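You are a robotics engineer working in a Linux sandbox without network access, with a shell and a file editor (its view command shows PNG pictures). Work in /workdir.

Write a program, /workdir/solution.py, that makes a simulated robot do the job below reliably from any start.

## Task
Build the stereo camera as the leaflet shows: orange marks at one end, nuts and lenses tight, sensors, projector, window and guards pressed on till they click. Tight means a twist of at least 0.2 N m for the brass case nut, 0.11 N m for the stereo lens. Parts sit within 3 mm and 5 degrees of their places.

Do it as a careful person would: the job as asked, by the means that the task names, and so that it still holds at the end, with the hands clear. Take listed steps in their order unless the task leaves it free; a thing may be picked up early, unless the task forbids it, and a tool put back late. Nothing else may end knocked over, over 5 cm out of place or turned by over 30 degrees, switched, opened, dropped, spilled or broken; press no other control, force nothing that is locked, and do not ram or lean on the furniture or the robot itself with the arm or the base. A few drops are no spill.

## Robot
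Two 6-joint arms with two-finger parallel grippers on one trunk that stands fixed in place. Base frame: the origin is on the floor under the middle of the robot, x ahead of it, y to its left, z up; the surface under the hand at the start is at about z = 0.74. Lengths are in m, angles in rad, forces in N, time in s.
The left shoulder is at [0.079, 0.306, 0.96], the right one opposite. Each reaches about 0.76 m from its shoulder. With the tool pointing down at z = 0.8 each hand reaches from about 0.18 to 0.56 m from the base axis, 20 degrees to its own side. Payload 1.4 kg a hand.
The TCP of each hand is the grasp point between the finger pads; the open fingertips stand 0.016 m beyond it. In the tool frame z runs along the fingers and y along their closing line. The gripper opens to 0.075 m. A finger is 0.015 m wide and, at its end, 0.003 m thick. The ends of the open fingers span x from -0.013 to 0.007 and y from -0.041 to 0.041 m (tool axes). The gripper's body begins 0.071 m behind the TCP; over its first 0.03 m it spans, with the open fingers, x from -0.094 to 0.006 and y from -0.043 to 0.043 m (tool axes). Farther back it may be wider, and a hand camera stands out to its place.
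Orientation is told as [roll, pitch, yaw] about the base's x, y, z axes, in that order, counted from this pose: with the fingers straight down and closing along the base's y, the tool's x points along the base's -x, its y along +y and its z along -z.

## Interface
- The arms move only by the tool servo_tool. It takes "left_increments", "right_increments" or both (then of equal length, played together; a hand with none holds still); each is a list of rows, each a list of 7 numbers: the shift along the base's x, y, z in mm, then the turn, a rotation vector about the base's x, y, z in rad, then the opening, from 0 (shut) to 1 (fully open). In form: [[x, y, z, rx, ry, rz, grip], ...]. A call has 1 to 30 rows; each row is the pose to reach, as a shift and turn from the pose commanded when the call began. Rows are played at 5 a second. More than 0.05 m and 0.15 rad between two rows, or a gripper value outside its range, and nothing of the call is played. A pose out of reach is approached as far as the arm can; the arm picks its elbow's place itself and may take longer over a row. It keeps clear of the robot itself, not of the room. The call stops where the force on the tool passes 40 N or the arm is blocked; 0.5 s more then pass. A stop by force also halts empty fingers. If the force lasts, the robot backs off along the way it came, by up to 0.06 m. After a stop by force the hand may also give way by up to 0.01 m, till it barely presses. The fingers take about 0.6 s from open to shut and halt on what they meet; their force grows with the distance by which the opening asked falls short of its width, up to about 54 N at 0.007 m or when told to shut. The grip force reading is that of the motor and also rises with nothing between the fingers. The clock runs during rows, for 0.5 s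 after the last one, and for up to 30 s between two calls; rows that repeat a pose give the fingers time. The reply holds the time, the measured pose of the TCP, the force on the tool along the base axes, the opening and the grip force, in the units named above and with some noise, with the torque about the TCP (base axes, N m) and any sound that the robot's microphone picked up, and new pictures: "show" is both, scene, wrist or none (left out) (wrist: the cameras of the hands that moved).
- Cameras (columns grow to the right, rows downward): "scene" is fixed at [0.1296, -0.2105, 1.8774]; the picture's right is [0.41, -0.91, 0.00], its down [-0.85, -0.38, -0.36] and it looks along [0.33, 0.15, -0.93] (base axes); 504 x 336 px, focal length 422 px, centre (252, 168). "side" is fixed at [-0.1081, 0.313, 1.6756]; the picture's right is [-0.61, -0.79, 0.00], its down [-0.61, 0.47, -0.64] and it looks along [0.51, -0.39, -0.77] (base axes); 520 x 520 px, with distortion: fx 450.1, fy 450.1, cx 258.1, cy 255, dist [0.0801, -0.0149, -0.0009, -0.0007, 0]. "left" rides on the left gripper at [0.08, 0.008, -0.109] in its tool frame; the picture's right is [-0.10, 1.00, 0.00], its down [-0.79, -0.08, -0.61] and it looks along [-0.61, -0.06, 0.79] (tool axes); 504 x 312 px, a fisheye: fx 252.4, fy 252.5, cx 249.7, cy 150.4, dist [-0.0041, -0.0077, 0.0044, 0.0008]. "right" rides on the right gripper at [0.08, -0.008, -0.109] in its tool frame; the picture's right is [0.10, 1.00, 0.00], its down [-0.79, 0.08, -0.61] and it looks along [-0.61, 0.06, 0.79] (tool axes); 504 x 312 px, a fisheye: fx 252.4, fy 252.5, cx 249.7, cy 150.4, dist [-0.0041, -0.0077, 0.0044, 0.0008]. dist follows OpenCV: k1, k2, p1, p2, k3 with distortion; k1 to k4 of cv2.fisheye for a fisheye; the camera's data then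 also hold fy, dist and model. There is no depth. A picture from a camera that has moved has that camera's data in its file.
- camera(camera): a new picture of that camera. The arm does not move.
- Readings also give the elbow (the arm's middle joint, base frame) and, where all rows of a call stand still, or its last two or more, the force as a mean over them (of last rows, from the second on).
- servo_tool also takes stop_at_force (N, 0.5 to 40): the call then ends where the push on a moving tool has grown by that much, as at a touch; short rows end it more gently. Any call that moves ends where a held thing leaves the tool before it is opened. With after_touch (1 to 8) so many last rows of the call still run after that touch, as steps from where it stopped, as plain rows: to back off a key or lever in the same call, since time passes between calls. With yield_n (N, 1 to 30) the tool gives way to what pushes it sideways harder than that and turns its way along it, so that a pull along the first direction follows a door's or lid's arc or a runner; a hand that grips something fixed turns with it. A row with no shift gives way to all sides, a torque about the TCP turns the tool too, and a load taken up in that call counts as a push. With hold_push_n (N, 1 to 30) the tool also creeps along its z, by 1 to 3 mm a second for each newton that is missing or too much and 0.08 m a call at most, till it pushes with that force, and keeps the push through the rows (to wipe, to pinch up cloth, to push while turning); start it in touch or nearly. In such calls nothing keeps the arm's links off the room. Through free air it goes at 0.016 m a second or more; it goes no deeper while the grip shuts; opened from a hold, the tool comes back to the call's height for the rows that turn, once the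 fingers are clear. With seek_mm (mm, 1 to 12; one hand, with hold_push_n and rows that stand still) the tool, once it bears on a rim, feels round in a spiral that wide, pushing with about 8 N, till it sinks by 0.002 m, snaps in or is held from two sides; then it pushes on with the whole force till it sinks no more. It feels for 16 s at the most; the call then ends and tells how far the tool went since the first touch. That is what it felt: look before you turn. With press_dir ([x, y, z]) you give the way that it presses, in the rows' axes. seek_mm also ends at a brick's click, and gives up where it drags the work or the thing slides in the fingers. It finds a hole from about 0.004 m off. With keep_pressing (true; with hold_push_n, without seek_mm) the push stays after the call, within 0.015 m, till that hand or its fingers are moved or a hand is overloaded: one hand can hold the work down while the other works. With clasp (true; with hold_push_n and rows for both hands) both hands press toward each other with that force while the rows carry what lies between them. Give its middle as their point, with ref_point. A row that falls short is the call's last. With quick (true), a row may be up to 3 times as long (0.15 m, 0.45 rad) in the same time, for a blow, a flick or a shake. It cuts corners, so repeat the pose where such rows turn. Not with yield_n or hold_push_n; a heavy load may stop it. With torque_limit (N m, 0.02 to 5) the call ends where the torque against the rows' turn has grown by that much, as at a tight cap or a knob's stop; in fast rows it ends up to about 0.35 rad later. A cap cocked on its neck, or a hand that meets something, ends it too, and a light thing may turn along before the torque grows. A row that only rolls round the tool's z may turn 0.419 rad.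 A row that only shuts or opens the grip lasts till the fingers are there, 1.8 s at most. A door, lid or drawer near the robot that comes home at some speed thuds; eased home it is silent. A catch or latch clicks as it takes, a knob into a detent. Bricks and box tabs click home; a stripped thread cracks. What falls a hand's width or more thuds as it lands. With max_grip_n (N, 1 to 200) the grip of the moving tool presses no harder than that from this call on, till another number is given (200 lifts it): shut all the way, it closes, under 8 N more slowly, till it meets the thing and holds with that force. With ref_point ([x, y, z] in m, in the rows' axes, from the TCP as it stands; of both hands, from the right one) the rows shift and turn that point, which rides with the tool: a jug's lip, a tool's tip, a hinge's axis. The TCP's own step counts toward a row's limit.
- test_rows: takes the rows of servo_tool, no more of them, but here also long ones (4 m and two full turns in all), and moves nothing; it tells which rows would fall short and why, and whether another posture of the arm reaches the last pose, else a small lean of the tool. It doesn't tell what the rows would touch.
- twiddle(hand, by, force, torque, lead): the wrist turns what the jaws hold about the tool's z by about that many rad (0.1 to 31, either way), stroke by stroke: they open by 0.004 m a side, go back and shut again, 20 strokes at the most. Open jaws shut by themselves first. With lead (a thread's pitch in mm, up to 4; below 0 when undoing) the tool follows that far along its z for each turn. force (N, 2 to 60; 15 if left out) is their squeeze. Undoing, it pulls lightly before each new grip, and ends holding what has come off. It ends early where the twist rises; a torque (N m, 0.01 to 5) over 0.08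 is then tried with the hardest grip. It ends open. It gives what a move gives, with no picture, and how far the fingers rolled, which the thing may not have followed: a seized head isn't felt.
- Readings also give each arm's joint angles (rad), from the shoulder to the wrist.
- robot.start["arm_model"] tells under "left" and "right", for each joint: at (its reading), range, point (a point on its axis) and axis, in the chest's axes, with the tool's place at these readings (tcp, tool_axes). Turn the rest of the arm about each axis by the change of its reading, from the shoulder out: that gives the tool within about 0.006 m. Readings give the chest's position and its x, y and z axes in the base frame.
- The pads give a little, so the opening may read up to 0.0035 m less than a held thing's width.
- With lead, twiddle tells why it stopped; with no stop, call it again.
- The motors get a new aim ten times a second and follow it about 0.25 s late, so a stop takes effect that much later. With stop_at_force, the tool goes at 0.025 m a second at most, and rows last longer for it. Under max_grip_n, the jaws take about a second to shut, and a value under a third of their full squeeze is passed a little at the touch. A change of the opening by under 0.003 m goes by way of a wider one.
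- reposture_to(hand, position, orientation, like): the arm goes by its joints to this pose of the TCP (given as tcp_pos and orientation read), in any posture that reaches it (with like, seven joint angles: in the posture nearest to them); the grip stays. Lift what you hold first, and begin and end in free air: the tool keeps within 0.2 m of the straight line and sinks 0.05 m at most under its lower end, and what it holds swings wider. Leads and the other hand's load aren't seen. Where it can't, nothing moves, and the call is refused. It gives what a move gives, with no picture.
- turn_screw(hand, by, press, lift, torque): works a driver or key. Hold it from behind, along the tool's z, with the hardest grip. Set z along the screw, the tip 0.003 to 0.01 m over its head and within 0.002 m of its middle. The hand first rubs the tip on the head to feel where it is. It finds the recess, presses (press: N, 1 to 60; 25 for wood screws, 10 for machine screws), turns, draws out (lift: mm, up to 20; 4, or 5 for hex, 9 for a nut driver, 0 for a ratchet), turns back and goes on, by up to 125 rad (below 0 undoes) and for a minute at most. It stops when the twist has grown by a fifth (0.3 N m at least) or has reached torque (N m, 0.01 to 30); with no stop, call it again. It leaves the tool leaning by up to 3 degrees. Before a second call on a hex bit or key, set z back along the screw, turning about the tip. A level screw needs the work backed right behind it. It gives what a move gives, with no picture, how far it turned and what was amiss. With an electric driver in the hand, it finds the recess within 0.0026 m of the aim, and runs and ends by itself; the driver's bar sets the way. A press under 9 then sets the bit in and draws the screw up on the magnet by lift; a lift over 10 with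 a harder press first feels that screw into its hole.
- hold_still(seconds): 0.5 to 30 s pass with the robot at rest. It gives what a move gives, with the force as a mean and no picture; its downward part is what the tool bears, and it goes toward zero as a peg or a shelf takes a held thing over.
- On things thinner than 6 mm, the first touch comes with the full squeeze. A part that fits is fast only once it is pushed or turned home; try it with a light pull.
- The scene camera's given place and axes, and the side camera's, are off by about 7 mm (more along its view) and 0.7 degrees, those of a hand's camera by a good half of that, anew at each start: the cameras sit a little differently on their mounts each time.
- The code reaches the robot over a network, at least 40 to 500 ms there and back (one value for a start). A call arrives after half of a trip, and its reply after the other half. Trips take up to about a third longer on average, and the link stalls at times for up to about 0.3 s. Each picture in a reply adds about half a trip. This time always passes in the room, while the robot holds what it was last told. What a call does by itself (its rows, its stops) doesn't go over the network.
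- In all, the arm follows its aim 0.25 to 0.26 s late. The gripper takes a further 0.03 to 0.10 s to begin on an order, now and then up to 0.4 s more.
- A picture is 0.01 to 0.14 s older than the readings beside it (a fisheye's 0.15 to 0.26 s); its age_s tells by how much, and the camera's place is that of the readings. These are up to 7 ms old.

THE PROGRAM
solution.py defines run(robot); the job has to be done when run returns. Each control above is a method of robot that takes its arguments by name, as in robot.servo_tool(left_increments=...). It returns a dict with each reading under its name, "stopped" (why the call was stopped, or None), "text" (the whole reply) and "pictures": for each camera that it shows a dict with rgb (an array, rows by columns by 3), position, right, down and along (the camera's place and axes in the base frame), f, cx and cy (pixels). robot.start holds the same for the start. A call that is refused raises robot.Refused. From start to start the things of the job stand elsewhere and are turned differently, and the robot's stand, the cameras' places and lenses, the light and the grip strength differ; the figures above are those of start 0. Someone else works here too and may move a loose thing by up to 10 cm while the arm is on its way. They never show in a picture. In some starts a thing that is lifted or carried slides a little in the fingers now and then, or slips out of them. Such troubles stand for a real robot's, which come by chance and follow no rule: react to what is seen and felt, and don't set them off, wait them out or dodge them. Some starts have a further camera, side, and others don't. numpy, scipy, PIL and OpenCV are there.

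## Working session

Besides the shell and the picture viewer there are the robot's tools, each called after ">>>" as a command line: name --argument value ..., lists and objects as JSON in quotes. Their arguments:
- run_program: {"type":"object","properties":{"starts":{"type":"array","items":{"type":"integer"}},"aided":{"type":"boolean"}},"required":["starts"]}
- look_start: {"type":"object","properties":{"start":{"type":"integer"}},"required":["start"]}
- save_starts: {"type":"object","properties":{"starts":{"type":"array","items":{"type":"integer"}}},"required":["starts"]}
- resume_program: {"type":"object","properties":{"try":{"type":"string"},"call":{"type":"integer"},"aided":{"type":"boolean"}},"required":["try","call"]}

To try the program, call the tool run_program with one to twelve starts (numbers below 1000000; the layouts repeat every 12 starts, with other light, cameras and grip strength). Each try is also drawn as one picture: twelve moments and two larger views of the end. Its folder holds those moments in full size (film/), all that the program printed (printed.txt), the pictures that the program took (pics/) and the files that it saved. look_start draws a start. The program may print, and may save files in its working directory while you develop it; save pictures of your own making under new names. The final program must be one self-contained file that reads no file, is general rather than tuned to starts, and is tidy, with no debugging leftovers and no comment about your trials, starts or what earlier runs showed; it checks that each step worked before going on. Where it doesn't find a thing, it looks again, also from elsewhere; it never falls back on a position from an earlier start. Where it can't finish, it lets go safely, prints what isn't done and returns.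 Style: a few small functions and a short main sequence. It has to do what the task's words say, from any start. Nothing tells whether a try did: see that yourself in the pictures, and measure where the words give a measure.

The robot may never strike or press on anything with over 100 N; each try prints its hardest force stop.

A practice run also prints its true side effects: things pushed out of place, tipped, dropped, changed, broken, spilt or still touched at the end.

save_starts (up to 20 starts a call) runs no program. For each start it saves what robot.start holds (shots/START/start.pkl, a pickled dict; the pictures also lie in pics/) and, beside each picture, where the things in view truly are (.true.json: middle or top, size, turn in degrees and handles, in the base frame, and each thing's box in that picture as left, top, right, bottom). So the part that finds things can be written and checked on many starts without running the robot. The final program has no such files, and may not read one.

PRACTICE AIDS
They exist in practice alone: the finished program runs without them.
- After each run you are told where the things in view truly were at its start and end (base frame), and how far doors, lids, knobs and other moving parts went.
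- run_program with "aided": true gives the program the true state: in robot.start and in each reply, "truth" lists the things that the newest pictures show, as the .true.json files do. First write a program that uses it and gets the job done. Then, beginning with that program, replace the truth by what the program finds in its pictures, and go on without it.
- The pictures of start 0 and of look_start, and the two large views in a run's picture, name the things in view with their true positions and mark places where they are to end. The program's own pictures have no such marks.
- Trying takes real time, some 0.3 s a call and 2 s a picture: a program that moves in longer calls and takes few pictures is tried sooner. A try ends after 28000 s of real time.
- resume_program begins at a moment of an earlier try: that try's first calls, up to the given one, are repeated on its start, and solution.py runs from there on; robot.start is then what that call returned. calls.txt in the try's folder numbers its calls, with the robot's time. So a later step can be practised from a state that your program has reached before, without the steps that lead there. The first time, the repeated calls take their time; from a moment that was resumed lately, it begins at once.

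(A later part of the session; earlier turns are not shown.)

>>> run_program --starts '[3603,3600,3608,3611,3601,3609,3610,3602]' --aided true

```text
start 3603: the program ran to its end; ended at 708 s after 185 calls; force stops 0; side effects: none; picture: runs/040_start3603/film.png
truly, at the start (base frame, m): main circuit board middle [0.574, 0.387, 0.749], turned 156.0 degrees; white spacer middle [0.532, 0.075, 0.75], turned 84.0 degrees; white spacer middle [0.416, -0.107, 0.75], turned 35.0 degrees; camera shell middle [0.647, -0.18, 0.759], turned 92.0 degrees; image sensor middle [0.393, 0.136, 0.748], turned 74.0 degrees; image sensor middle [0.306, 0.177, 0.748], turned 127.0 degrees; pattern projector middle [0.358, 0.288, 0.75], turned 127.0 degrees; projector window middle [0.29, -0.189, 0.748], turned -59.0 degrees; brass case nut middle [0.265, 0.233, 0.747], turned 116.0 degrees; stereo lens middle [0.413, -0.208, 0.76], turned -176.0 degrees; lens guard middle [0.473, -0.314, 0.764], turned -140.0 degrees; brass case nut middle [0.407, 0.343, 0.747], turned -173.0 degrees; stereo lens middle [0.401, -0.509, 0.76], turned -95.0 degrees; lens guard middle [0.31, -0.409, 0.764], turned 45.0 degrees; camera back plate middle [0.475, -0.02, 0.773], turned -90.0 degrees
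truly, at the end (base frame, m): main circuit board middle [0.574, 0.387, 0.749], turned 156.0 degrees; white spacer middle [0.532, 0.075, 0.75], turned 84.0 degrees; white spacer middle [0.416, -0.107, 0.75], turned 35.0 degrees; camera shell middle [0.346, -0.138, 0.759], turned -91.0 degrees; image sensor middle [0.393, 0.136, 0.748], turned 74.0 degrees; image sensor middle [0.306, 0.177, 0.748], turned 127.0 degrees; pattern projector middle [0.358, 0.288, 0.75], turned 127.0 degrees; projector window middle [0.29, -0.189, 0.748], turned -59.0 degrees; brass case nut middle [0.265, 0.233, 0.747], turned 116.0 degrees; stereo lens middle [0.413, -0.208, 0.76], turned -176.0 degrees; lens guard middle [0.438, -0.324, 0.764], turned 132.0 degrees; brass case nut middle [0.407, 0.343, 0.747], turned -173.0 degrees; stereo lens middle [0.401, -0.509, 0.76], turned -95.0 degrees; lens guard middle [0.31, -0.409, 0.764], turned 45.0 degrees; camera back plate middle [0.475, -0.02, 0.773], turned -90.0 degrees
found@102s all she:r > [DROP#31 w34 [(180, [0.74, 0.778])] ] <#31 test> upt:r > FLIP#55 r upt:r [(115, [0.759, 1.015])] w56 F6.4 [(90, [0.74, 1.004])] w56 F52.8 #72!stopped in row 15 (right hand)/None [(180, [0.74, 0.778])] w47 F0.1 -> [(180, [0.74, 0.778])] <#95 the fingers didn't close on the upturned shell> upt:r > FLIP#129 l upt:l [(115, [0.759, 1.016])] w56 F7.2 [(84, [0.74, 1.007])] w55 F52.6 [(6, [0.74, 0.805])] w56 F6.7 -> [(0, [0.74, 0.778])] she:r > she:r IN HAND [(1, [0.776, 0.815])] > | 708s wall 595

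start 3600: the program ran to its end; ended at 674 s after 157 calls; force stops 0; side effects: none; picture: runs/040_start3600/film.png
truly, at the start (base frame, m): main circuit board middle [0.634, 0.242, 0.749], turned -1.0 degrees; white spacer middle [0.34, -0.154, 0.75], turned 134.0 degrees; white spacer middle [0.417, 0.153, 0.75], turned -113.0 degrees; camera shell middle [0.618, -0.437, 0.759], turned 75.0 degrees; image sensor middle [0.411, 0.037, 0.748], turned 41.0 degrees; image sensor middle [0.554, 0.083, 0.748], turned -38.0 degrees; pattern projector middle [0.341, 0.195, 0.75], turned 105.0 degrees; projector window middle [0.402, -0.128, 0.748], turned 25.0 degrees; brass case nut middle [0.341, 0.033, 0.747], turned 69.0 degrees; stereo lens middle [0.367, -0.316, 0.76], turned -112.0 degrees; lens guard middle [0.475, -0.303, 0.764], turned 128.0 degrees; brass case nut middle [0.463, 0.311, 0.747], turned -45.0 degrees; stereo lens middle [0.341, -0.409, 0.76], turned -41.0 degrees; lens guard middle [0.461, -0.445, 0.764], turned 92.0 degrees; camera back plate middle [0.475, -0.12, 0.773], turned -90.0 degrees
truly, at the end (base frame, m): main circuit board middle [0.634, 0.242, 0.749], turned -1.0 degrees; white spacer middle [0.34, -0.154, 0.75], turned 134.0 degrees; white spacer middle [0.417, 0.153, 0.75], turned -113.0 degrees; camera shell middle [0.373, 0.237, 0.759], turned 149.0 degrees; image sensor middle [0.411, 0.037, 0.748], turned 41.0 degrees; image sensor middle [0.554, 0.083, 0.748], turned -38.0 degrees; pattern projector middle [0.341, 0.195, 0.75], turned 105.0 degrees; projector window middle [0.402, -0.128, 0.748], turned 25.0 degrees; brass case nut middle [0.341, 0.033, 0.747], turned 69.0 degrees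; stereo lens middle [0.367, -0.316, 0.76], turned -112.0 degrees; lens guard middle [0.472, -0.302, 0.764], turned 130.0 degrees; brass case nut middle [0.463, 0.311, 0.747], turned -45.0 degrees; stereo lens middle [0.341, -0.409, 0.76], turned -41.0 degrees; lens guard middle [0.421, -0.433, 0.764], turned 92.0 degrees; camera back plate middle [0.475, -0.12, 0.773], turned -90.0 degrees; leaflet middle [0.736, -0.056, 0.873], turned -78.0 degrees
found@129s all she:r > [DROP#38 w35 [(180, [0.74, 0.778])] ] <#38 test> upt:r > FLIP#61 r upt:r [(110, [0.755, 1.017])] w56 F6.5 [(80, [0.74, 1.007])] w56 F52.8 [(7, [0.74, 0.812])] w56 F6.5 -> [(0, [0.74, 0.778])] <#92 the shell lies upside down and can't be turned over> upt:l > FLIP#116 l upt:l [(78, [0.761, 1.027])] w56 F5.7 [(107, [0.738, 1.002])] w56 F53.5 [(176, [0.736, 0.794])] w56 F6.2 -> [(180, [0.74, 0.778])] | 674s wall 601

start 3608: the program ran to its end; ended at 316 s after 72 calls; force stops 0; side effects: none; picture: runs/040_start3608/film.png
truly, at the start (base frame, m): main circuit board middle [0.575, 0.051, 0.749], turned 83.0 degrees; white spacer middle [0.638, -0.064, 0.75], turned 101.0 degrees; white spacer middle [0.356, -0.027, 0.75], turned 99.0 degrees; camera shell middle [0.53, -0.454, 0.759], turned 180.0 degrees; image sensor middle [0.466, 0.099, 0.748], turned 138.0 degrees; image sensor middle [0.353, 0.122, 0.748], turned 55.0 degrees; pattern projector middle [0.554, 0.348, 0.75], turned -131.0 degrees; projector window middle [0.382, -0.194, 0.748], turned -17.0 degrees; brass case nut middle [0.413, 0.093, 0.747], turned 78.0 degrees; stereo lens middle [0.357, -0.372, 0.76], turned -158.0 degrees; lens guard middle [0.618, -0.382, 0.764], turned 6.0 degrees;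 brass case nut middle [0.376, 0.306, 0.747], turned -87.0 degrees; stereo lens middle [0.327, -0.498, 0.76], turned 43.0 degrees; lens guard middle [0.48, -0.529, 0.764], turned -124.0 degrees; camera back plate middle [0.475, -0.12, 0.773], turned -90.0 degrees
truly, at the end (base frame, m): main circuit board middle [0.575, 0.051, 0.749], turned 83.0 degrees; white spacer middle [0.638, -0.064, 0.75], turned 101.0 degrees; white spacer middle [0.356, -0.027, 0.75], turned 99.0 degrees; camera shell middle [0.468, -0.4, 0.759], turned 135.0 degrees; image sensor middle [0.466, 0.099, 0.748], turned 138.0 degrees; image sensor middle [0.353, 0.122, 0.748], turned 55.0 degrees; pattern projector middle [0.554, 0.348, 0.75], turned -131.0 degrees; projector window middle [0.382, -0.194, 0.748], turned -17.0 degrees; brass case nut middle [0.413, 0.093, 0.747], turned 78.0 degrees; stereo lens middle [0.357, -0.372, 0.76], turned -158.0 degrees; lens guard middle [0.619, -0.382, 0.764], turned 6.0 degrees; brass case nut middle [0.376, 0.306, 0.747], turned -87.0 degrees; stereo lens middle [0.327, -0.498, 0.76], turned 43.0 degrees; lens guard middle [0.48, -0.529, 0.764], turned -124.0 degrees; camera back plate middle [0.475, -0.12, 0.773], turned -90.0 degrees; leaflet middle [0.774, -0.086, 0.873], turned -87.0 degrees
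found@132s all she:r [DROP#41 w56 [(13, [0.74, 0.828])] ] <#41 test> <#52 the shell lies upside down and can't be turned over> she:r IN HAND [(11, [0.776, 0.864])] > | 316s wall 322

start 3611: the program ran to its end; ended at 273 s after 78 calls; force stops 0; side effects: none; picture: runs/040_start3611/film.png
truly, at the start (base frame, m): main circuit board middle [0.702, 0.372, 0.749], turned -148.0 degrees; white spacer middle [0.595, 0.042, 0.75], turned -149.0 degrees; white spacer middle [0.47, 0.086, 0.75], turned 19.0 degrees; camera shell middle [0.696, -0.298, 0.759], turned 93.0 degrees; image sensor middle [0.43, 0.114, 0.748], turned -83.0 degrees; image sensor middle [0.538, 0.28, 0.748], turned 52.0 degrees; pattern projector middle [0.466, 0.363, 0.75], turned 19.0 degrees; projector window middle [0.452, -0.225, 0.748], turned -65.0 degrees; brass case nut middle [0.364, 0.195, 0.747], turned 55.0 degrees; stereo lens middle [0.384, -0.288, 0.76], turned -70.0 degrees; lens guard middle [0.59, -0.144, 0.764], turned 7.0 degrees; brass case nut middle [0.357, 0.398, 0.747], turned 44.0 degrees; stereo lens middle [0.452, -0.284, 0.76], turned 30.0 degrees; lens guard middle [0.535, -0.35, 0.764], turned 41.0 degrees; camera back plate middle [0.525, 0.03, 0.773], turned -90.0 degrees
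truly, at the end (base frame, m): main circuit board middle [0.702, 0.372, 0.749], turned -148.0 degrees; white spacer middle [0.614, 0.036, 0.75], turned -150.0 degrees; white spacer middle [0.424, 0.083, 0.75], turned -53.0 degrees; camera shell middle [0.398, -0.008, 0.759], turned -74.0 degrees; image sensor middle [0.425, 0.118, 0.748], turned -85.0 degrees; image sensor middle [0.538, 0.28, 0.748], turned 52.0 degrees; pattern projector middle [0.466, 0.363, 0.75], turned 19.0 degrees; projector window middle [0.415, -0.298, 0.748], turned -94.0 degrees; brass case nut middle [0.364, 0.195, 0.747], turned 55.0 degrees; stereo lens middle [0.384, -0.288, 0.76], turned -70.0 degrees; lens guard middle [0.59, -0.144, 0.764], turned 7.0 degrees; brass case nut middle [0.357, 0.398, 0.747], turned 44.0 degrees; stereo lens middle [0.452, -0.284, 0.76], turned 30.0 degrees; lens guard middle [0.535, -0.35, 0.764], turned 41.0 degrees; camera back plate middle [0.525, 0.03, 0.773], turned -90.0 degrees
found@128s all she:r > [DROP#41 w34 [(0, [0.74, 0.778])] ] <#41 test> she:r [DROP#54 w56 [(12, [0.74, 0.795])] ] <#54 test> she:l IN HAND [(4, [0.773, 0.828])] > | 273s wall 250

start 3601: the program ran to its end; ended at 353 s after 104 calls; force stops 0; side effects: none; picture: runs/040_start3601/film.png
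truly, at the start (base frame, m): main circuit board middle [0.639, 0.336, 0.749], turned -90.0 degrees; white spacer middle [0.412, 0.359, 0.75], turned -33.0 degrees; white spacer middle [0.566, 0.374, 0.75], turned 35.0 degrees; camera shell middle [0.665, -0.266, 0.759], turned 174.0 degrees; image sensor middle [0.403, 0.229, 0.748], turned -143.0 degrees; image sensor middle [0.409, 0.42, 0.748], turned -122.0 degrees; pattern projector middle [0.515, 0.467, 0.75], turned -67.0 degrees; projector window middle [0.377, -0.128, 0.748], turned -16.0 degrees; brass case nut middle [0.458, 0.337, 0.747], turned -83.0 degrees; stereo lens middle [0.389, -0.204, 0.76], turned 120.0 degrees; lens guard middle [0.513, -0.18, 0.764], turned 81.0 degrees; brass case nut middle [0.342, 0.459, 0.747], turned -96.0 degrees; stereo lens middle [0.352, -0.378, 0.76], turned 114.0 degrees; lens guard middle [0.465, -0.35, 0.764], turned -87.0 degrees
truly, at the end (base frame, m): main circuit board middle [0.524, 0.08, 0.766], turned -90.0 degrees; white spacer middle [0.318, 0.345, 0.75], turned 27.0 degrees; white spacer middle [0.42, 0.364, 0.75], turned 64.0 degrees; camera shell middle [0.665, -0.266, 0.759], turned 174.0 degrees; image sensor middle [0.403, 0.229, 0.748], turned -143.0 degrees; image sensor middle [0.409, 0.42, 0.748], turned -122.0 degrees; pattern projector middle [0.515, 0.467, 0.75], turned -67.0 degrees; projector window middle [0.377, -0.128, 0.748], turned -16.0 degrees; brass case nut middle [0.458, 0.337, 0.747], turned -83.0 degrees; stereo lens middle [0.389, -0.204, 0.76], turned 120.0 degrees; lens guard middle [0.513, -0.18, 0.764], turned 81.0 degrees; brass case nut middle [0.342, 0.459, 0.747], turned -96.0 degrees; stereo lens middle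 [0.352, -0.378, 0.76], turned 114.0 degrees; lens guard middle [0.465, -0.35, 0.764], turned -87.0 degrees; camera back plate middle [0.524, 0.08, 0.773], turned -90.0 degrees; leaflet middle [0.822, 0.116, 0.873], turned -98.0 degrees
found@95s all <#23 the board is no longer where it lay> boa:l [DROP#36 w15 [(0, [0.74, 0.758])] ] <#36 test> boa:l [DROP#60 w15 [(0, [0.74, 0.758])] ] <#60 test> boa:l [DROP#80 w15 [(0, [0.74, 0.758])] ] <#80 test> boa:l+h | 353s wall 328

start 3609: the program ran to its end; ended at 420 s after 93 calls; force stops 0; side effects: none; picture: runs/040_start3609/film.png
truly, at the start (base frame, m): main circuit board middle [0.529, 0.176, 0.749], turned -92.0 degrees; white spacer middle [0.551, -0.16, 0.75], turned 139.0 degrees; white spacer middle [0.718, 0.231, 0.75], turned 1.0 degrees; camera shell middle [0.596, -0.375, 0.759], turned -104.0 degrees; image sensor middle [0.32, -0.021, 0.748], turned -87.0 degrees; image sensor middle [0.389, 0.2, 0.748], turned 63.0 degrees; pattern projector middle [0.35, 0.296, 0.75], turned 40.0 degrees; projector window middle [0.364, -0.283, 0.748], turned -118.0 degrees; brass case nut middle [0.301, 0.223, 0.747], turned 110.0 degrees; stereo lens middle [0.409, -0.335, 0.76], turned -11.0 degrees; lens guard middle [0.472, -0.297, 0.764], turned 127.0 degrees; brass case nut middle [0.34, 0.138, 0.747], turned -137.0 degrees; stereo lens middle [0.288, -0.543, 0.76], turned 29.0 degrees; lens guard middle [0.358, -0.472, 0.764], turned -84.0 degrees; camera back plate middle [0.475, -0.12, 0.773], turned -90.0 degrees
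truly, at the end (base frame, m): main circuit board middle [0.529, 0.176, 0.749], turned -92.0 degrees; white spacer middle [0.551, -0.16, 0.75], turned 139.0 degrees; white spacer middle [0.718, 0.231, 0.75], turned 1.0 degrees; camera shell middle [0.388, -0.12, 0.759], turned -90.0 degrees; image sensor middle [0.32, -0.021, 0.748], turned -87.0 degrees; image sensor middle [0.389, 0.2, 0.748], turned 63.0 degrees; pattern projector middle [0.35, 0.296, 0.75], turned 40.0 degrees; projector window middle [0.364, -0.283, 0.748], turned -118.0 degrees; brass case nut middle [0.301, 0.223, 0.747], turned 110.0 degrees; stereo lens middle [0.409, -0.335, 0.76], turned -11.0 degrees; lens guard middle [0.462, -0.297, 0.764], turned 127.0 degrees; brass case nut middle [0.34, 0.138, 0.747], turned -137.0 degrees; stereo lens middle [0.288, -0.543, 0.76], turned 29.0 degrees; lens guard middle [0.358, -0.472, 0.764], turned -84.0 degrees; camera back plate middle [0.475, -0.12, 0.773], turned -90.0 degrees; leaflet middle [0.793, -0.104, 0.873], turned -87.0 degrees
found@155s all she:r > [DROP#46 w34 [(0, [0.74, 0.778])] ] <#46 test> she:r [DROP#66 w56 [(5, [0.754, 0.815])] ] <#66 test> <#72 the left hand's camera doesn't make out the base plate> she:r IN HAND [(5, [0.79, 0.851])] > | 419s wall 397

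start 3610: the program ran to its end; ended at 311 s after 125 calls; force stops 0; side effects: none; picture: runs/040_start3610/film.png
truly, at the start (base frame, m): main circuit board middle [0.642, 0.101, 0.749], turned 87.0 degrees; white spacer middle [0.35, -0.154, 0.75], turned -154.0 degrees; white spacer middle [0.365, 0.101, 0.75], turned -142.0 degrees; camera shell middle [0.582, -0.367, 0.759], turned -97.0 degrees; image sensor middle [0.457, 0.141, 0.748], turned 155.0 degrees; image sensor middle [0.415, 0.305, 0.748], turned -74.0 degrees; pattern projector middle [0.551, 0.436, 0.75], turned 101.0 degrees; projector window middle [0.361, -0.354, 0.748], turned -80.0 degrees; brass case nut middle [0.273, 0.159, 0.747], turned -142.0 degrees; stereo lens middle [0.336, -0.28, 0.76], turned -7.0 degrees; lens guard middle [0.437, -0.257, 0.764], turned -135.0 degrees; brass case nut middle [0.348, 0.39, 0.747], turned -30.0 degrees; stereo lens middle [0.271, -0.456, 0.76], turned 121.0 degrees; lens guard middle [0.392, -0.44, 0.764], turned 73.0 degrees; camera back plate middle [0.475, -0.07, 0.773], turned -90.0 degrees
truly, at the end (base frame, m): main circuit board middle [0.475, -0.069, 0.766], turned -90.0 degrees; white spacer middle [0.35, -0.154, 0.75], turned -154.0 degrees; white spacer middle [0.365, 0.101, 0.75], turned -142.0 degrees; camera shell middle [0.582, -0.367, 0.759], turned -97.0 degrees; image sensor middle [0.475, -0.007, 0.767], turned 178.0 degrees; image sensor middle [0.475, -0.131, 0.767], turned -178.0 degrees; pattern projector middle [0.475, -0.069, 0.768], turned 1.0 degrees; projector window middle [0.361, -0.354, 0.748], turned -80.0 degrees; brass case nut middle [0.273, 0.159, 0.747], turned -142.0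 degrees; stereo lens middle [0.336, -0.28, 0.76], turned -7.0 degrees; lens guard middle [0.437, -0.257, 0.764], turned -135.0 degrees; brass case nut middle [0.348, 0.39, 0.747], turned -30.0 degrees; stereo lens middle [0.271, -0.456, 0.76], turned 121.0 degrees; lens guard middle [0.392, -0.44, 0.764], turned 73.0 degrees; camera back plate middle [0.475, -0.07, 0.773], turned -90.0 degrees; leaflet middle [0.784, -0.126, 0.873], turned -90.0 degrees
found@87s all boa:l > boa:l+h sen:l+c (kd#77 3 T[-63 1 19 y-92 t0]) sen:l+c (kd#100 3 T[62 -1 19 y-88 t0]) pro:l+c (kd#123 3 T[-1 0 19 y91 t0]) | 311s wall 268

start 3602: the program ran to its end; ended at 313 s after 87 calls; force stops 0; side effects: none; picture: runs/040_start3602/film.png
truly, at the start (base frame, m): main circuit board middle [0.53, 0.014, 0.749], turned -88.0 degrees; white spacer middle [0.492, -0.148, 0.75], turned 49.0 degrees; white spacer middle [0.323, -0.032, 0.75], turned 9.0 degrees; camera shell middle [0.515, -0.408, 0.759], turned 63.0 degrees; image sensor middle [0.299, 0.037, 0.748], turned -78.0 degrees; image sensor middle [0.366, 0.13, 0.748], turned -13.0 degrees; pattern projector middle [0.37, 0.278, 0.75], turned 86.0 degrees; projector window middle [0.356, -0.359, 0.748], turned -89.0 degrees; brass case nut middle [0.217, 0.027, 0.747], turned 3.0 degrees; stereo lens middle [0.264, -0.452, 0.76], turned 134.0 degrees; lens guard middle [0.369, -0.433, 0.764], turned -58.0 degrees; brass case nut middle [0.219, 0.089, 0.747], turned 2.0 degrees; stereo lens middle [0.292, -0.548, 0.76], turned 68.0 degrees; lens guard middle [0.359, -0.539, 0.764], turned 82.0 degrees; camera back plate middle [0.425, -0.12, 0.773], turned -90.0 degrees
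truly, at the end (base frame, m): main circuit board middle [0.424, -0.121, 0.766], turned -90.0 degrees; white spacer middle [0.492, -0.148, 0.75], turned 49.0 degrees; white spacer middle [0.323, -0.032, 0.75], turned 9.0 degrees; camera shell middle [0.515, -0.408, 0.759], turned 63.0 degrees; image sensor middle [0.299, 0.037, 0.748], turned -78.0 degrees; image sensor middle [0.366, 0.13, 0.748], turned -13.0 degrees; pattern projector middle [0.37, 0.278, 0.75], turned 86.0 degrees; projector window middle [0.356, -0.359, 0.748], turned -89.0 degrees; brass case nut middle [0.217, 0.027, 0.747], turned 3.0 degrees; stereo lens middle [0.264, -0.452, 0.76], turned 134.0 degrees; lens guard middle [0.369, -0.433, 0.764], turned -58.0 degrees; brass case nut middle [0.219, 0.089, 0.747], turned 2.0 degrees; stereo lens middle [0.292, -0.548, 0.76], turned 68.0 degrees; lens guard middle [0.359, -0.539, 0.764], turned 82.0 degrees; camera back plate middle [0.424, -0.12, 0.773], turned -90.0 degrees; leaflet middle [0.73, -0.095, 0.873], turned -85.0 degrees
found@170s all boa:r [DROP#47 w15 [(0, [0.74, 0.758])] ] <#47 test> boa:r [DROP#61 w15 [(19, [0.74, 0.771])] ] <#61 test> boa:r+h | 312s wall 260
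```

```bash
cd /workdir; ls dev/src; wc -l dev/src/*; grep -n "upturned" dev/src/*.py
```

```text
a_geometry.py
b_shapes.py
c_vision.py
d_belief.py
e_arm.py
e_find.py
f_plan.py
g_cell.py
h_job.py
   173 dev/src/a_geometry.py
   157 dev/src/b_shapes.py
   182 dev/src/c_vision.py
   243 dev/src/d_belief.py
   159 dev/src/e_arm.py
   160 dev/src/e_find.py
   216 dev/src/f_plan.py
   302 dev/src/g_cell.py
   457 dev/src/h_job.py
  2049 total
dev/src/b_shapes.py:111:LONG_KINDS = ("plate", "shell", "board", "upturned shell")
dev/src/b_shapes.py:129:    "upturned shell": Model(box(0, 0, 132, 28, 7.5, 37, BLUE), *[cylinder(e * LENS_X, 17.4, 0, 7.5, STEEL, "") for e in ENDS]),
dev/src/e_arm.py:8:WEIGHTS = {"shell": 3.0, "upturned shell": 3.0, "board": 0.5}
dev/src/e_find.py:6:LEAST_QUALITY = {"plate": 0.4, "shell": 0.5, "upturned shell": 0.5, "board": 0.5, "sensor": 0.75, "projector": 0.65,
dev/src/e_find.py:130:        """Whether the mark, which tells a long thing's ends apart, is where it should be: on an upturned shell, at neither."""
dev/src/e_find.py:131:        if kind != "upturned shell":
dev/src/f_plan.py:47:    "upturned shell": [Grip(x, 56, 14, [yaw], abs(x) / 300) for x in (-70, -35, 0, 35, 70) for yaw in (0, 180)],
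dev/src/f_plan.py:56:END_GRIP = Grip(70, 56, 14, [0])  # an upturned shell is turned over by this one
dev/src/f_plan.py:186:    """Tool poses, in an upturned shell's frame, that raise one end till it hangs, swing the other through and lay it down upright."""
dev/src/f_plan.py:196:    """For each arm and each place, how well an upturned shell can be turned over there."""
dev/src/g_cell.py:81:        return kind == "upturned shell" or kind in ("shell", "board") and kind in self.fallen
dev/src/g_cell.py:110:            if kind == "upturned shell" and (self.the("shell") or "shell" not in self.fallen):
dev/src/g_cell.py:214:            return self.loose(kind) or self.loose("upturned " + kind)
dev/src/h_job.py:107:    """Turns the upturned shell end over end. Held loosely, it pivots between the pads; held firmly, it swings with the hand."""
dev/src/h_job.py:122:    """Carries the upturned shell to where there is room to turn it over and does so, or first takes it nearer to such a place."""
dev/src/h_job.py:160:                right_shell(cell, cell.the("upturned shell"))
```

```bash
cd /workdir; cat dev/src/h_job.py
```

```text
# ---------------------------------------------------------------- picking up and setting down

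STOP_YAWS = {"board": range(0, 360, 15), "shell": range(0, 360, 15), "sensor": [0, 30, 60]}


def straddle(cell, arm, thing, tool):
    """Brings the open fingers down round a thing from above it, to the pose that tool() gives."""
    top = apply(thing.pose, thing.model.outline)[:, 2].max() - apply(tool(), FINGER)[:, 2].min()

    def over(up):
        return shifted(tool(), UP * up)

    arm.glide(over(top + 0.012), rest=3, look=True)
    if cell.look(arm).get(thing) == 0 and thing.parent is None and not thing.quarters:
        cell.forget(thing)
        raise Moved(f"the {thing.kind} is no longer where it lay")
    arm.settle(lambda: over(top + 0.006), 1.5 * MM)
    arm.nudge(difference(arm.pose, over(0.005)))
    arm.nudge(difference(arm.pose, over(0)), rest=3, look=True)
    cell.look(arm)
    arm.settle(tool, 2 * MM, 2)
    if np.linalg.norm(apply(arm.pose, PAD) - apply(tool(), PAD)) > 7 * MM:
        raise Trouble(f"the fingers don't get round the {thing.kind}")


def pick_up(cell, carry):
    """Takes a loose thing and lifts it."""
    _, thing, arm, grip, taking, leaving = carry
    planned, arm.opening = thing.position, min(FULL_OPENING, grip.width + 16 * MM)
    cell.visit(arm, shifted(thing.pose @ taking, UP * HOVER))
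    if not (cell.scan(arm).get(thing) or thing.quarters) or thing not in cell.things:
        cell.forget(thing)
        raise Moved(f"the {thing.kind} is no longer where it lay")
    tool, others = thing.pose @ taking, cell.others(thing)
    if np.linalg.norm(thing.position - planned) > 0.02 or clearance(hand_points(grip.width + 5 * MM), tool, others) < 0:
        raise Moved(f"the {thing.kind} doesn't lie as it seemed to")
    arm.opening = min(FULL_OPENING, roomy_opening(tool, grip.width, 4 * MM, others))
    straddle(cell, arm, thing, lambda: thing.pose @ taking)
    arm.set_opening(0, 3, max_grip_n=200)
    if abs(arm.width + MM - grip.width) > 3 * MM:
        arm.set_opening(grip.width + 16 * MM, 2)
        cell.forget(thing)
        raise Trouble(f"the fingers didn't close on the {thing.kind}")
    arm.hold(thing, taking, leaving)
    arm.glide(shifted(arm.pose, UP * 0.04), speed=0.07, rest=3, look=True)
    cell.look(arm)


def let_go(cell, arm):
    """Opens round the held thing, which then counts as loose, and lifts the hand clear."""
    thing, opening = arm.held, roomy_opening(arm.pose, arm.held_width + MM, 2.5 * MM, cell.others(arm.held))
    arm.held = None
    arm.glide(arm.pose, speed=0.02, push=1.5, rest=1)
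    thing.hand_to(None)
    arm.set_opening(opening, 3)
    if arm.width < opening - 1.2 * MM:  # the fingers press on the part's neighbours, and would lift them
        arm.set_opening(arm.width - 0.5 * MM, 3)
    arm.glide(shifted(arm.pose, UP * 0.05), rest=3, look=True)


def set_down(cell, arm, place):
    """Puts the held thing on the table."""
    thing = arm.held

    def over(up):
        return shifted(place, UP * up) @ inverse(thing.local)

    cell.visit(arm, over(HOVER))
    cell.scan(arm)
    if min(clearance(thing.model.footprint, place, cell.others(thing)) - 5 * MM,
           clearance(hand_points(arm.width), over(0), cell.others(thing)) + MM) < 0:
        raise Moved("something lies where the part was to be set down")
    arm.glide(over(0.015), rest=3, look=True)
    cell.look(arm)
    arm.glide(over(0), speed=0.04, push=2.5, rest=3)
    let_go(cell, arm)
    thing.put(None, slid(place, thing.pose), on_table(3, 30, place))
    if cell.look(arm).get(thing) == 0:
        cell.fallen.add(thing.kind)


def put_aside(cell, arm):
    """Sets the held thing down at a near free place."""
    thing = arm.held
    restings = range(3 if thing.kind in cell.fallen - set(LONG_KINDS) else 1)
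    quarters = np.argmin([(thing.model.resting(k) @ inverse(thing.local))[2, 2] for k in restings])
    for _ in range(3):
        places = cell.free_places(thing, range(0, 360, 15), quarters)
        tools = places @ inverse(thing.local)
        distances = np.linalg.norm(tools[:, :3, 3] - arm.pose[:3, 3], axis=1)
        value = merit(arm, tools, arm.held_width + 12 * MM, cell.others(thing)) - distances
        with contextlib.suppress(Moved):
            return set_down(cell, arm, places[value.argmax()])
    raise Trouble("there is no place to set the part down")


def way_up(cell, holds):
    """Where to carry a fallen part to have it a quarter turn nearer to upright, or first to where that can be done."""
    goals, stops = (cell.free_places(holds.thing, range(0, 360, 30) if k == 1 else [0], k, 0.05)
                    for k in holds.thing.quarters - np.array([1, 0]))
    return holds.way_to(goals, stops)


def turn_over(cell, arm, thing):
    """Turns the upturned shell end over end. Held loosely, it pivots between the pads; held firmly, it swings with the hand."""
    poses = somersault()
    pick_up(cell, Carry(1, thing, arm, END_GRIP, poses[0], poses[0]))
    arm.glide(shifted(arm.pose, -UP * 0.035))
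    stances = [stance_of(arm.hand, T) for T in slid(upright(UP * TABLE_Z), thing.pose) @ poses]
    arm.held = None
    cell.forget(thing)
    for way, squeeze in ((stances[:2], 7), (stances[1:4], 200), (stances[3:], 7)):
        arm.set_opening(0, 4, max_grip_n=squeeze)
        arm.follow(paced(arm, way, 0.07), rest=4)
    arm.set_opening(FULL_OPENING, 3, max_grip_n=200)
    arm.glide(shifted(arm.pose, UP * HOVER))


def right_shell(cell, thing):
    """Carries the upturned shell to where there is room to turn it over and does so, or first takes it nearer to such a place."""
    holds, places = Holds(cell.arms, thing, cell.others(thing)), cell.free_places(thing, STOP_YAWS["shell"])
    goals = places[somersault_merits(cell.arms, places, holds.obstacles).max(0) > 0.2]
    if not len(goals) or holds.first.max() < -0.3:
        cell.forget(thing)
        raise Trouble("the shell lies upside down and can't be turned over")
    place = holds.way_to(goals, places)
    carry = holds.carry(*holds.rate_place(place))
    pick_up(cell, carry)
    set_down(cell, carry.arm, place)
    merits = somersault_merits(cell.arms, place[None], cell.others(thing))
    if merits.max() > 0.1:
        turn_over(cell, cell.arms[merits.argmax()], thing)


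def next_carry(cell, seat):
    """The best way to take a part toward its seat, and the place on the table where it has to stop, if any."""
    things = cell.loose(seat.step.kind)
    things = [thing for thing in things if seat.is_under(thing)] or [thing for thing in things if not thing.quarters] or things
    options = [Holds(cell.arms, thing, cell.others(thing)) for thing in things]
    carry, holds = max(((holds.carry(*holds.rate_seat(seat)), holds) for holds in options), key=lambda pair: pair[0].merit)
    if carry.thing.quarters:
        place = way_up(cell, holds)
    elif carry.merit < 0.3:
        value, place = holds.stopover(cell.free_places(carry.thing, STOP_YAWS.get(seat.step.kind, [0])), holds.rate_seat(seat)[0])
        place = place if value > carry.merit + 0.15 else None
    else:
        place = None
    return (carry, None) if place is None else (holds.carry(*holds.rate_place(place)), place)


def fetch(cell, seat):
    """Gets a part into a hand that can take it to the seat, by way of stops on the table if need be."""
    kind = seat.step.kind
    for _ in range(10):
        cell.find(kind)
        try:
            if not cell.loose(kind):
                right_shell(cell, cell.the("upturned shell"))
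                continue
            carry, place = next_carry(cell, seat)
            if carry.merit < -0.3:
                cell.forget(carry.thing)
                raise Trouble(f"the {kind} is out of reach")
            pick_up(cell, carry)
            if place is None:
                return carry.arm
            set_down(cell, carry.arm, place)
        except Moved:
            cell.fallen.add(kind)
            free_hands(cell)
    raise Trouble(f"the {kind} can't be picked up")


def free_hands(cell):
    for arm in cell.arms:
        if arm.held:
            with contextlib.suppress(Slipped):
                put_aside(cell, arm)
        for thing in cell.things[:]:
            if thing.parent is arm:
                cell.forget(thing)


# ---------------------------------------------------------------- fitting a part

# A part's seat lies at x and z on its base; on the way down the part has to pass rims this high above it (mm).
Step = collections.namedtuple("Step", "kind base x z rims turns clicks torque", defaults=([0], False, None))
WIGGLE, SWEEP = [0, -0.12, 0.12, 0], np.linspace(-0.8, 0.8, 13)
STEPS = [
    Step("board", "plate", 0, 17.3, [42.7]),
    *[Step("sensor", "board", e * LENS_X, 1.7, [5.6], [0, 0.05, -0.05, 0], True) for e in ENDS],
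    Step("projector", "board", 0, 1.7, [5.6], SWEEP, True),
    *[Step("spacer", "plate", e * STUD_X, 19.3, [40.7], WIGGLE) for e in ENDS],
    Step("shell", "plate", 0, 14.3, [20]),
    *[Step("nut", "plate", e * STUD_X, 44.5, [15.5], WIGGLE, torque=0.2) for e in ENDS],
    *[Step("lens", "shell", e * LENS_X, 32.6, [5.6], WIGGLE, torque=0.11) for e in ENDS],
    Step("window", "shell", 0, 25.7, [4.8], WIGGLE, True),
    *[Step("guard", "shell", e * LENS_X, 30.5, [41, 7.5], WIGGLE, True) for e in ENDS],
]
THREAD_LENGTH = {"nut": 5.3 * MM, "lens": 3.2 * MM}
# Tries to get past a rim: how far beside the seat to aim (mm), and how hard to land (N).
LANDINGS = [(0, 0, 3), (0, 0, 4), (0, 0, 6), (1.2, 0, 4), (-1.2, 0, 4), (0, 1.2, 4), (0, -1.2, 4)]
SEAT_VIEWS = np.array([[-0.04, 0.04, 0.14, -0.2, 0.2], [-0.03, 0.05, 0.11, -0.8, 0.35]])  # from the seat


class Seat:
    """The place of one step's part on what is built so far."""

    def __init__(self, cell, step):
        self.step, self.base, self.long = step, cell.the(step.base), step.kind in LONG_KINDS
        self.local, self.thread = upright([step.x * MM, 0, step.z * MM]), THREAD_LENGTH.get(step.kind, 0)
        self.holes = np.array([[e * STUD_X * MM, 0, 0] for e in ENDS]) * self.long
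        self.hover = HOVER + 0.012 * self.long

    @property
    def pose(self):
        return self.base.pose @ self.local

    def offsets(self, thing):
        """How far the thing's holes are from their places."""
        return apply(inverse(self.pose) @ thing.pose, self.holes) - self.holes

    def height(self, thing):
        return self.offsets(thing)[:, 2].max()

    def is_under(self, thing, tolerance=0.015):
        return np.abs(self.offsets(thing)[:, :2]).max() < tolerance

    def bears(self, thing):
        return np.abs(self.offsets(thing) - UP * self.thread).max() < 2.5 * MM

    def tool(self, thing, up, turn=0.0, aside=(0, 0)):
        """Where the hand holds the thing this high over the seat."""
        return self.pose @ upright([*aside, up], turn) @ inverse(thing.local)

    def assume(self, thing, up):
        """Takes the thing to sit this high over the seat, within the play that it has there."""
        thing.put(self.base, shifted(self.local, UP * up), spread([0.7, 0.7, 0.3], [2, 2, 6 if self.long else 30]))


def try_entry(cell, arm, seat, rim, turns, aside, push):
    """Lines the held part up just over a rim, lands it, and twists it there. Returns whether it sank in."""
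    thing, goal = arm.held, lambda up: seat.tool(thing, rim + up, turns[0], aside)
    arm.glide(goal(0.008))
    arm.glide(goal(0.003), rest=3, look=True)
    cell.look(arm)
    arm.settle(lambda: goal(0.004), MM if seat.long else 0.6 * MM, 7, apply(thing.local, seat.holes))
    start = seat.offsets(thing)[:, 2].mean()
    bias = difference(arm.command_for(goal(start - rim)), arm.command) * [1, 1, 0, 1, 1, 1]

    def command(up, turn, force):
        return stepped(arm.command_for(seat.tool(thing, up, turn, aside), force), bias)

    path = [command(up, turns[0], 0) for up in np.linspace(start, rim - MM, 4)[1:]]
    path += [command(rim - MM, turns[0], force) for force in range(1, push + 1)]
    for turn in [*turns[1:], None]:
        arm.play(path + path[-1:] * 2, look=True)
        cell.look(arm)
        sunk = seat.height(thing) < max(rim - 1.8 * MM, seat.thread + 1.7 * MM)
        if sunk and seat.is_under(thing, 4 * MM) or arm.clicked or seat.thread and abs(arm.torque) > 0.3:
            return True
        if sunk:
            break
        if turn is not None:
            bias[:2] += 0.6 * (apply(seat.pose, [*aside, 0]) - thing.position)[:2]
            path = straight(arm.command, command(rim - MM, turn, 0.8 * push), 1, 0.06)
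    return False


def push_home(cell, arm, seat):
    """Slides the entered part down and presses it, harder and harder if it is to click."""
    thing, clicks = arm.held, seat.step.clicks
    relief = np.clip(0.4 * arm.torque, -0.08, 0.08) * clicks  # turns a twisted part back to the middle of its play
    turn = 0 if seat.long or thing.kind == "sensor" else yaw_of(inverse(seat.pose) @ thing.pose) + relief
    if seat.height(thing) > seat.thread + 0.006:
        arm.glide(seat.tool(thing, seat.thread + 0.002, turn), speed=0.03)
    for push in (5, 8, 12, 16, 20) if clicks else (2.5, 5):
        arm.glide(seat.tool(thing, seat.thread, turn), speed=0.04, push=push, rest=3, look=True)
        cell.look(arm)
        if arm.adrift or (arm.clicked if clicks else seat.height(thing) < seat.thread + (3.5 if seat.long else 2.2) * MM):
            break
    if push > 3 and not arm.adrift:
        arm.glide(arm.pose, speed=0.03, push=3, rest=1)


def hover_over(cell, arm, seat):
    """Holds the part over its seat. Where it hides all that is built, the hand first looks past it."""
    cell.visit(arm, seat.tool(arm.held, seat.hover))
    found = cell.look(arm)
    if not found.get(seat.base) and not found.get(cell.the("plate")):
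        arm.glide(shifted(seat.tool(arm.held, seat.hover), [-0.06, 0, 0]), rest=3, look=True)
        cell.look(arm)
        arm.glide(seat.tool(arm.held, seat.hover), rest=2)


def insert(cell, arm, seat):
    """Brings the held part onto its seat."""
    thing, rims = arm.held, [rim * MM for rim in seat.step.rims]
    turns = [turn for turn in seat.step.turns if abs(turn) < 0.3 or ease(arm, seat.tool(thing, rims[0] + 0.008, turn)) > 0
             and clearance(hand_points(arm.held_width + 3 * MM), seat.tool(thing, 0, turn), cell.others(thing)) > 0]
    arm.clicked, misfits = False, 0
    hover_over(cell, arm, seat)
    for count, (x, y, push) in enumerate(LANDINGS):
        aside, push = np.array([x, y]) * MM * (1.6 if seat.long else 1), min(push, 4) if seat.long else push
        if arm.adrift:
            rims = [rim * MM for rim in seat.step.rims]
            hover_over(cell, arm, seat)
        while try_entry(cell, arm, seat, rims[0], turns, aside, push):
            if len(rims) > 1:
                rims.pop(0)
                continue
            push_home(cell, arm, seat)
            if arm.clicked or not seat.step.clicks:
                return
            misfits += 1
            break
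        if misfits > 1 or count > 1 and len(turns) < len(seat.step.turns):
            break
        turns.reverse()
    raise Trouble(f"the {thing.kind} doesn't go onto its seat")


def screw_down(cell, thing, seat, torque):
    """Turns a nut or lens, stroke by stroke, until it resists with this torque. Returns how far the hand turned it."""
    arm, tilt, first, last = widest_stroke(cell.arms, thing.kind, seat.pose[:3, 3], cell.others(thing))
    grip, turned = GRIPS[thing.kind][0], 0.0

    def at(yaw):
        return shifted(grip.tool(yaw, tilt), thing.position - UP * min(0, seat.height(thing)))

    arm.opening = grip.width + 9 * MM
    cell.visit(arm, shifted(at(first), UP * (thing.model.height - grip.tips + 0.015)))
    cell.look(arm)
    straddle(cell, arm, thing, lambda: at(first))
    while turned < 60:
        arm.set_opening(0, 1, max_grip_n=50 if thing.kind == "nut" else 35)
        yaws = np.linspace(first, last, 1 + math.ceil((first - last) / 0.135))
        if abs(arm.width + MM - grip.width) < 4 * MM:
            arm.follow(map(at, yaws[1:]), push=3 if turned < 5 else 1.5, rest=1, torque_limit=torque)
        turned += first - stance_of(arm.hand, arm.pose)[3]
        thing.loosen(spread([0.1, 0.1, 1], 1))
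        slipped = abs(arm.width + MM - grip.width) > 4 * MM
        if slipped or arm.adrift:
            arm.set_opening(grip.width + 9 * MM, 2, max_grip_n=200)
            if slipped:
                raise Trouble(f"the fingers didn't hold the {thing.kind}")
            return turned
        arm.glide(arm.pose)
        arm.opening = grip.width + 9 * MM
        back = [last, last, *(last + (first - last) * gently((first - last) / 0.27))]
        arm.follow(map(at, back), rest=2, quick=True, look=True, max_grip_n=200)
        cell.look(arm)
        arm.settle(lambda: at(first), 3 * MM, 2)
    raise Trouble(f"the {thing.kind} turns without getting tight")


def tighten(cell, thing, seat):
    """Screws the part down until, taken anew, it hardly yields to well over its torque."""
    for _ in range(5):
        if screw_down(cell, thing, seat, seat.step.torque + 0.1) < 0.7 and seat.height(thing) < 2.5 * MM:
            return seat.assume(thing, 0)
    raise Trouble(f"the {thing.kind} doesn't get tight")


def is_seated(cell, arm, thing, seat, least=0.0):
    """Whether the part is seen on its seat, by at least this score. In doubt, it is looked at from other sides."""
    spot = seat.pose[:3, 3]
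    far, near = ((arm, shifted(mirrored(arm, view), spot)) for view in SEAT_VIEWS)
    for view in [far, near] if seat.long else [None, near, *cell.vantages(spot)]:
        seat.assume(thing, seat.thread)
        found = cell.view_from(*view, cell.look) if view else cell.look(arm)
        if (found.get(thing) or 0) > least and seat.bears(thing):
            seat.assume(thing, seat.thread)
            return True
    thing.hand_to(None)
    if (found.get(thing) or 0) <= least:
        cell.forget(thing)
    return False


def keep_down(cell, arm, thing, seat):
    """Leaving a part that has clicked, the fingers may draw the loose board up its studs. Shut, they press it back."""
    for _ in range(3):
        seat.assume(thing, 0)
        if cell.look(arm).get(thing) and seat.bears(thing) or seat.base.kind != "board":
            break
        on_top = shifted(arm.pose, apply(seat.pose, UP * thing.model.height) - apply(arm.pose, FINGER[5]))
        arm.set_opening(4 * MM, 2)
        arm.glide(on_top, speed=0.03, push=4, rest=3)
        arm.glide(shifted(on_top, UP * 0.04), rest=3, look=True)
    seat.assume(thing, 0)


def place_part(cell, seat):
    """Fetches a part and leaves it on its seat."""
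    arm = fetch(cell, seat)
    thing, least = arm.held, 0.0
    try:
        insert(cell, arm, seat)
        let_go(cell, arm)
    except Slipped:
        if not seat.is_under(thing):
            raise
        least = 0.75
    if seat.step.clicks and arm.clicked:
        keep_down(cell, arm, thing, seat)
    elif not is_seated(cell, arm, thing, seat, least):
        raise Trouble(f"the {thing.kind} doesn't sit on its seat")
    elif seat.step.clicks:
        thing.hand_to(None)
        raise Trouble(f"the {thing.kind} hasn't clicked")
    thing.fast = True
    return thing


def persist(cell, kind, action, *arguments):
    """Does something, and after a mishap begins it anew with empty hands, in another way if there is one."""
    for arm in cell.arms:
        arm.mishaps.clear()
    for tries_left in range(5, -1, -1):
        try:
            free_hands(cell)
            if tries_left == 3 and cell.the("plate"):
                for arm in cell.arms:
                    cell.locate(arm)
            return action(cell, *arguments)
        except Trouble as trouble:
            cell.fallen.add(kind)
            if not isinstance(trouble, Slipped):
                cell.busy.mishaps.append(cell.busy.pose)
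            if not tries_left:
                raise


def fit(cell, step):
    """Carries out one step of the leaflet."""
    seat = Seat(cell, step)
    thing = persist(cell, step.kind, place_part, seat)
    if step.torque:
        persist(cell, step.kind, tighten, thing, seat)


def run(robot):
    cell, steps = Cell(robot), list(STEPS)
    try:
        persist(cell, "plate", Cell.get_bearings)
        while steps:
            fit(cell, steps[0])
            steps.pop(0)
    except (Trouble, robot.Refused) as trouble:
        print(f"Stopped, as {trouble}. Not fitted: {', '.join(step.kind for step in steps)}.")
    with contextlib.suppress(Trouble, robot.Refused):
        free_hands(cell)
        for arm in cell.arms:
            cell.park(arm)
```

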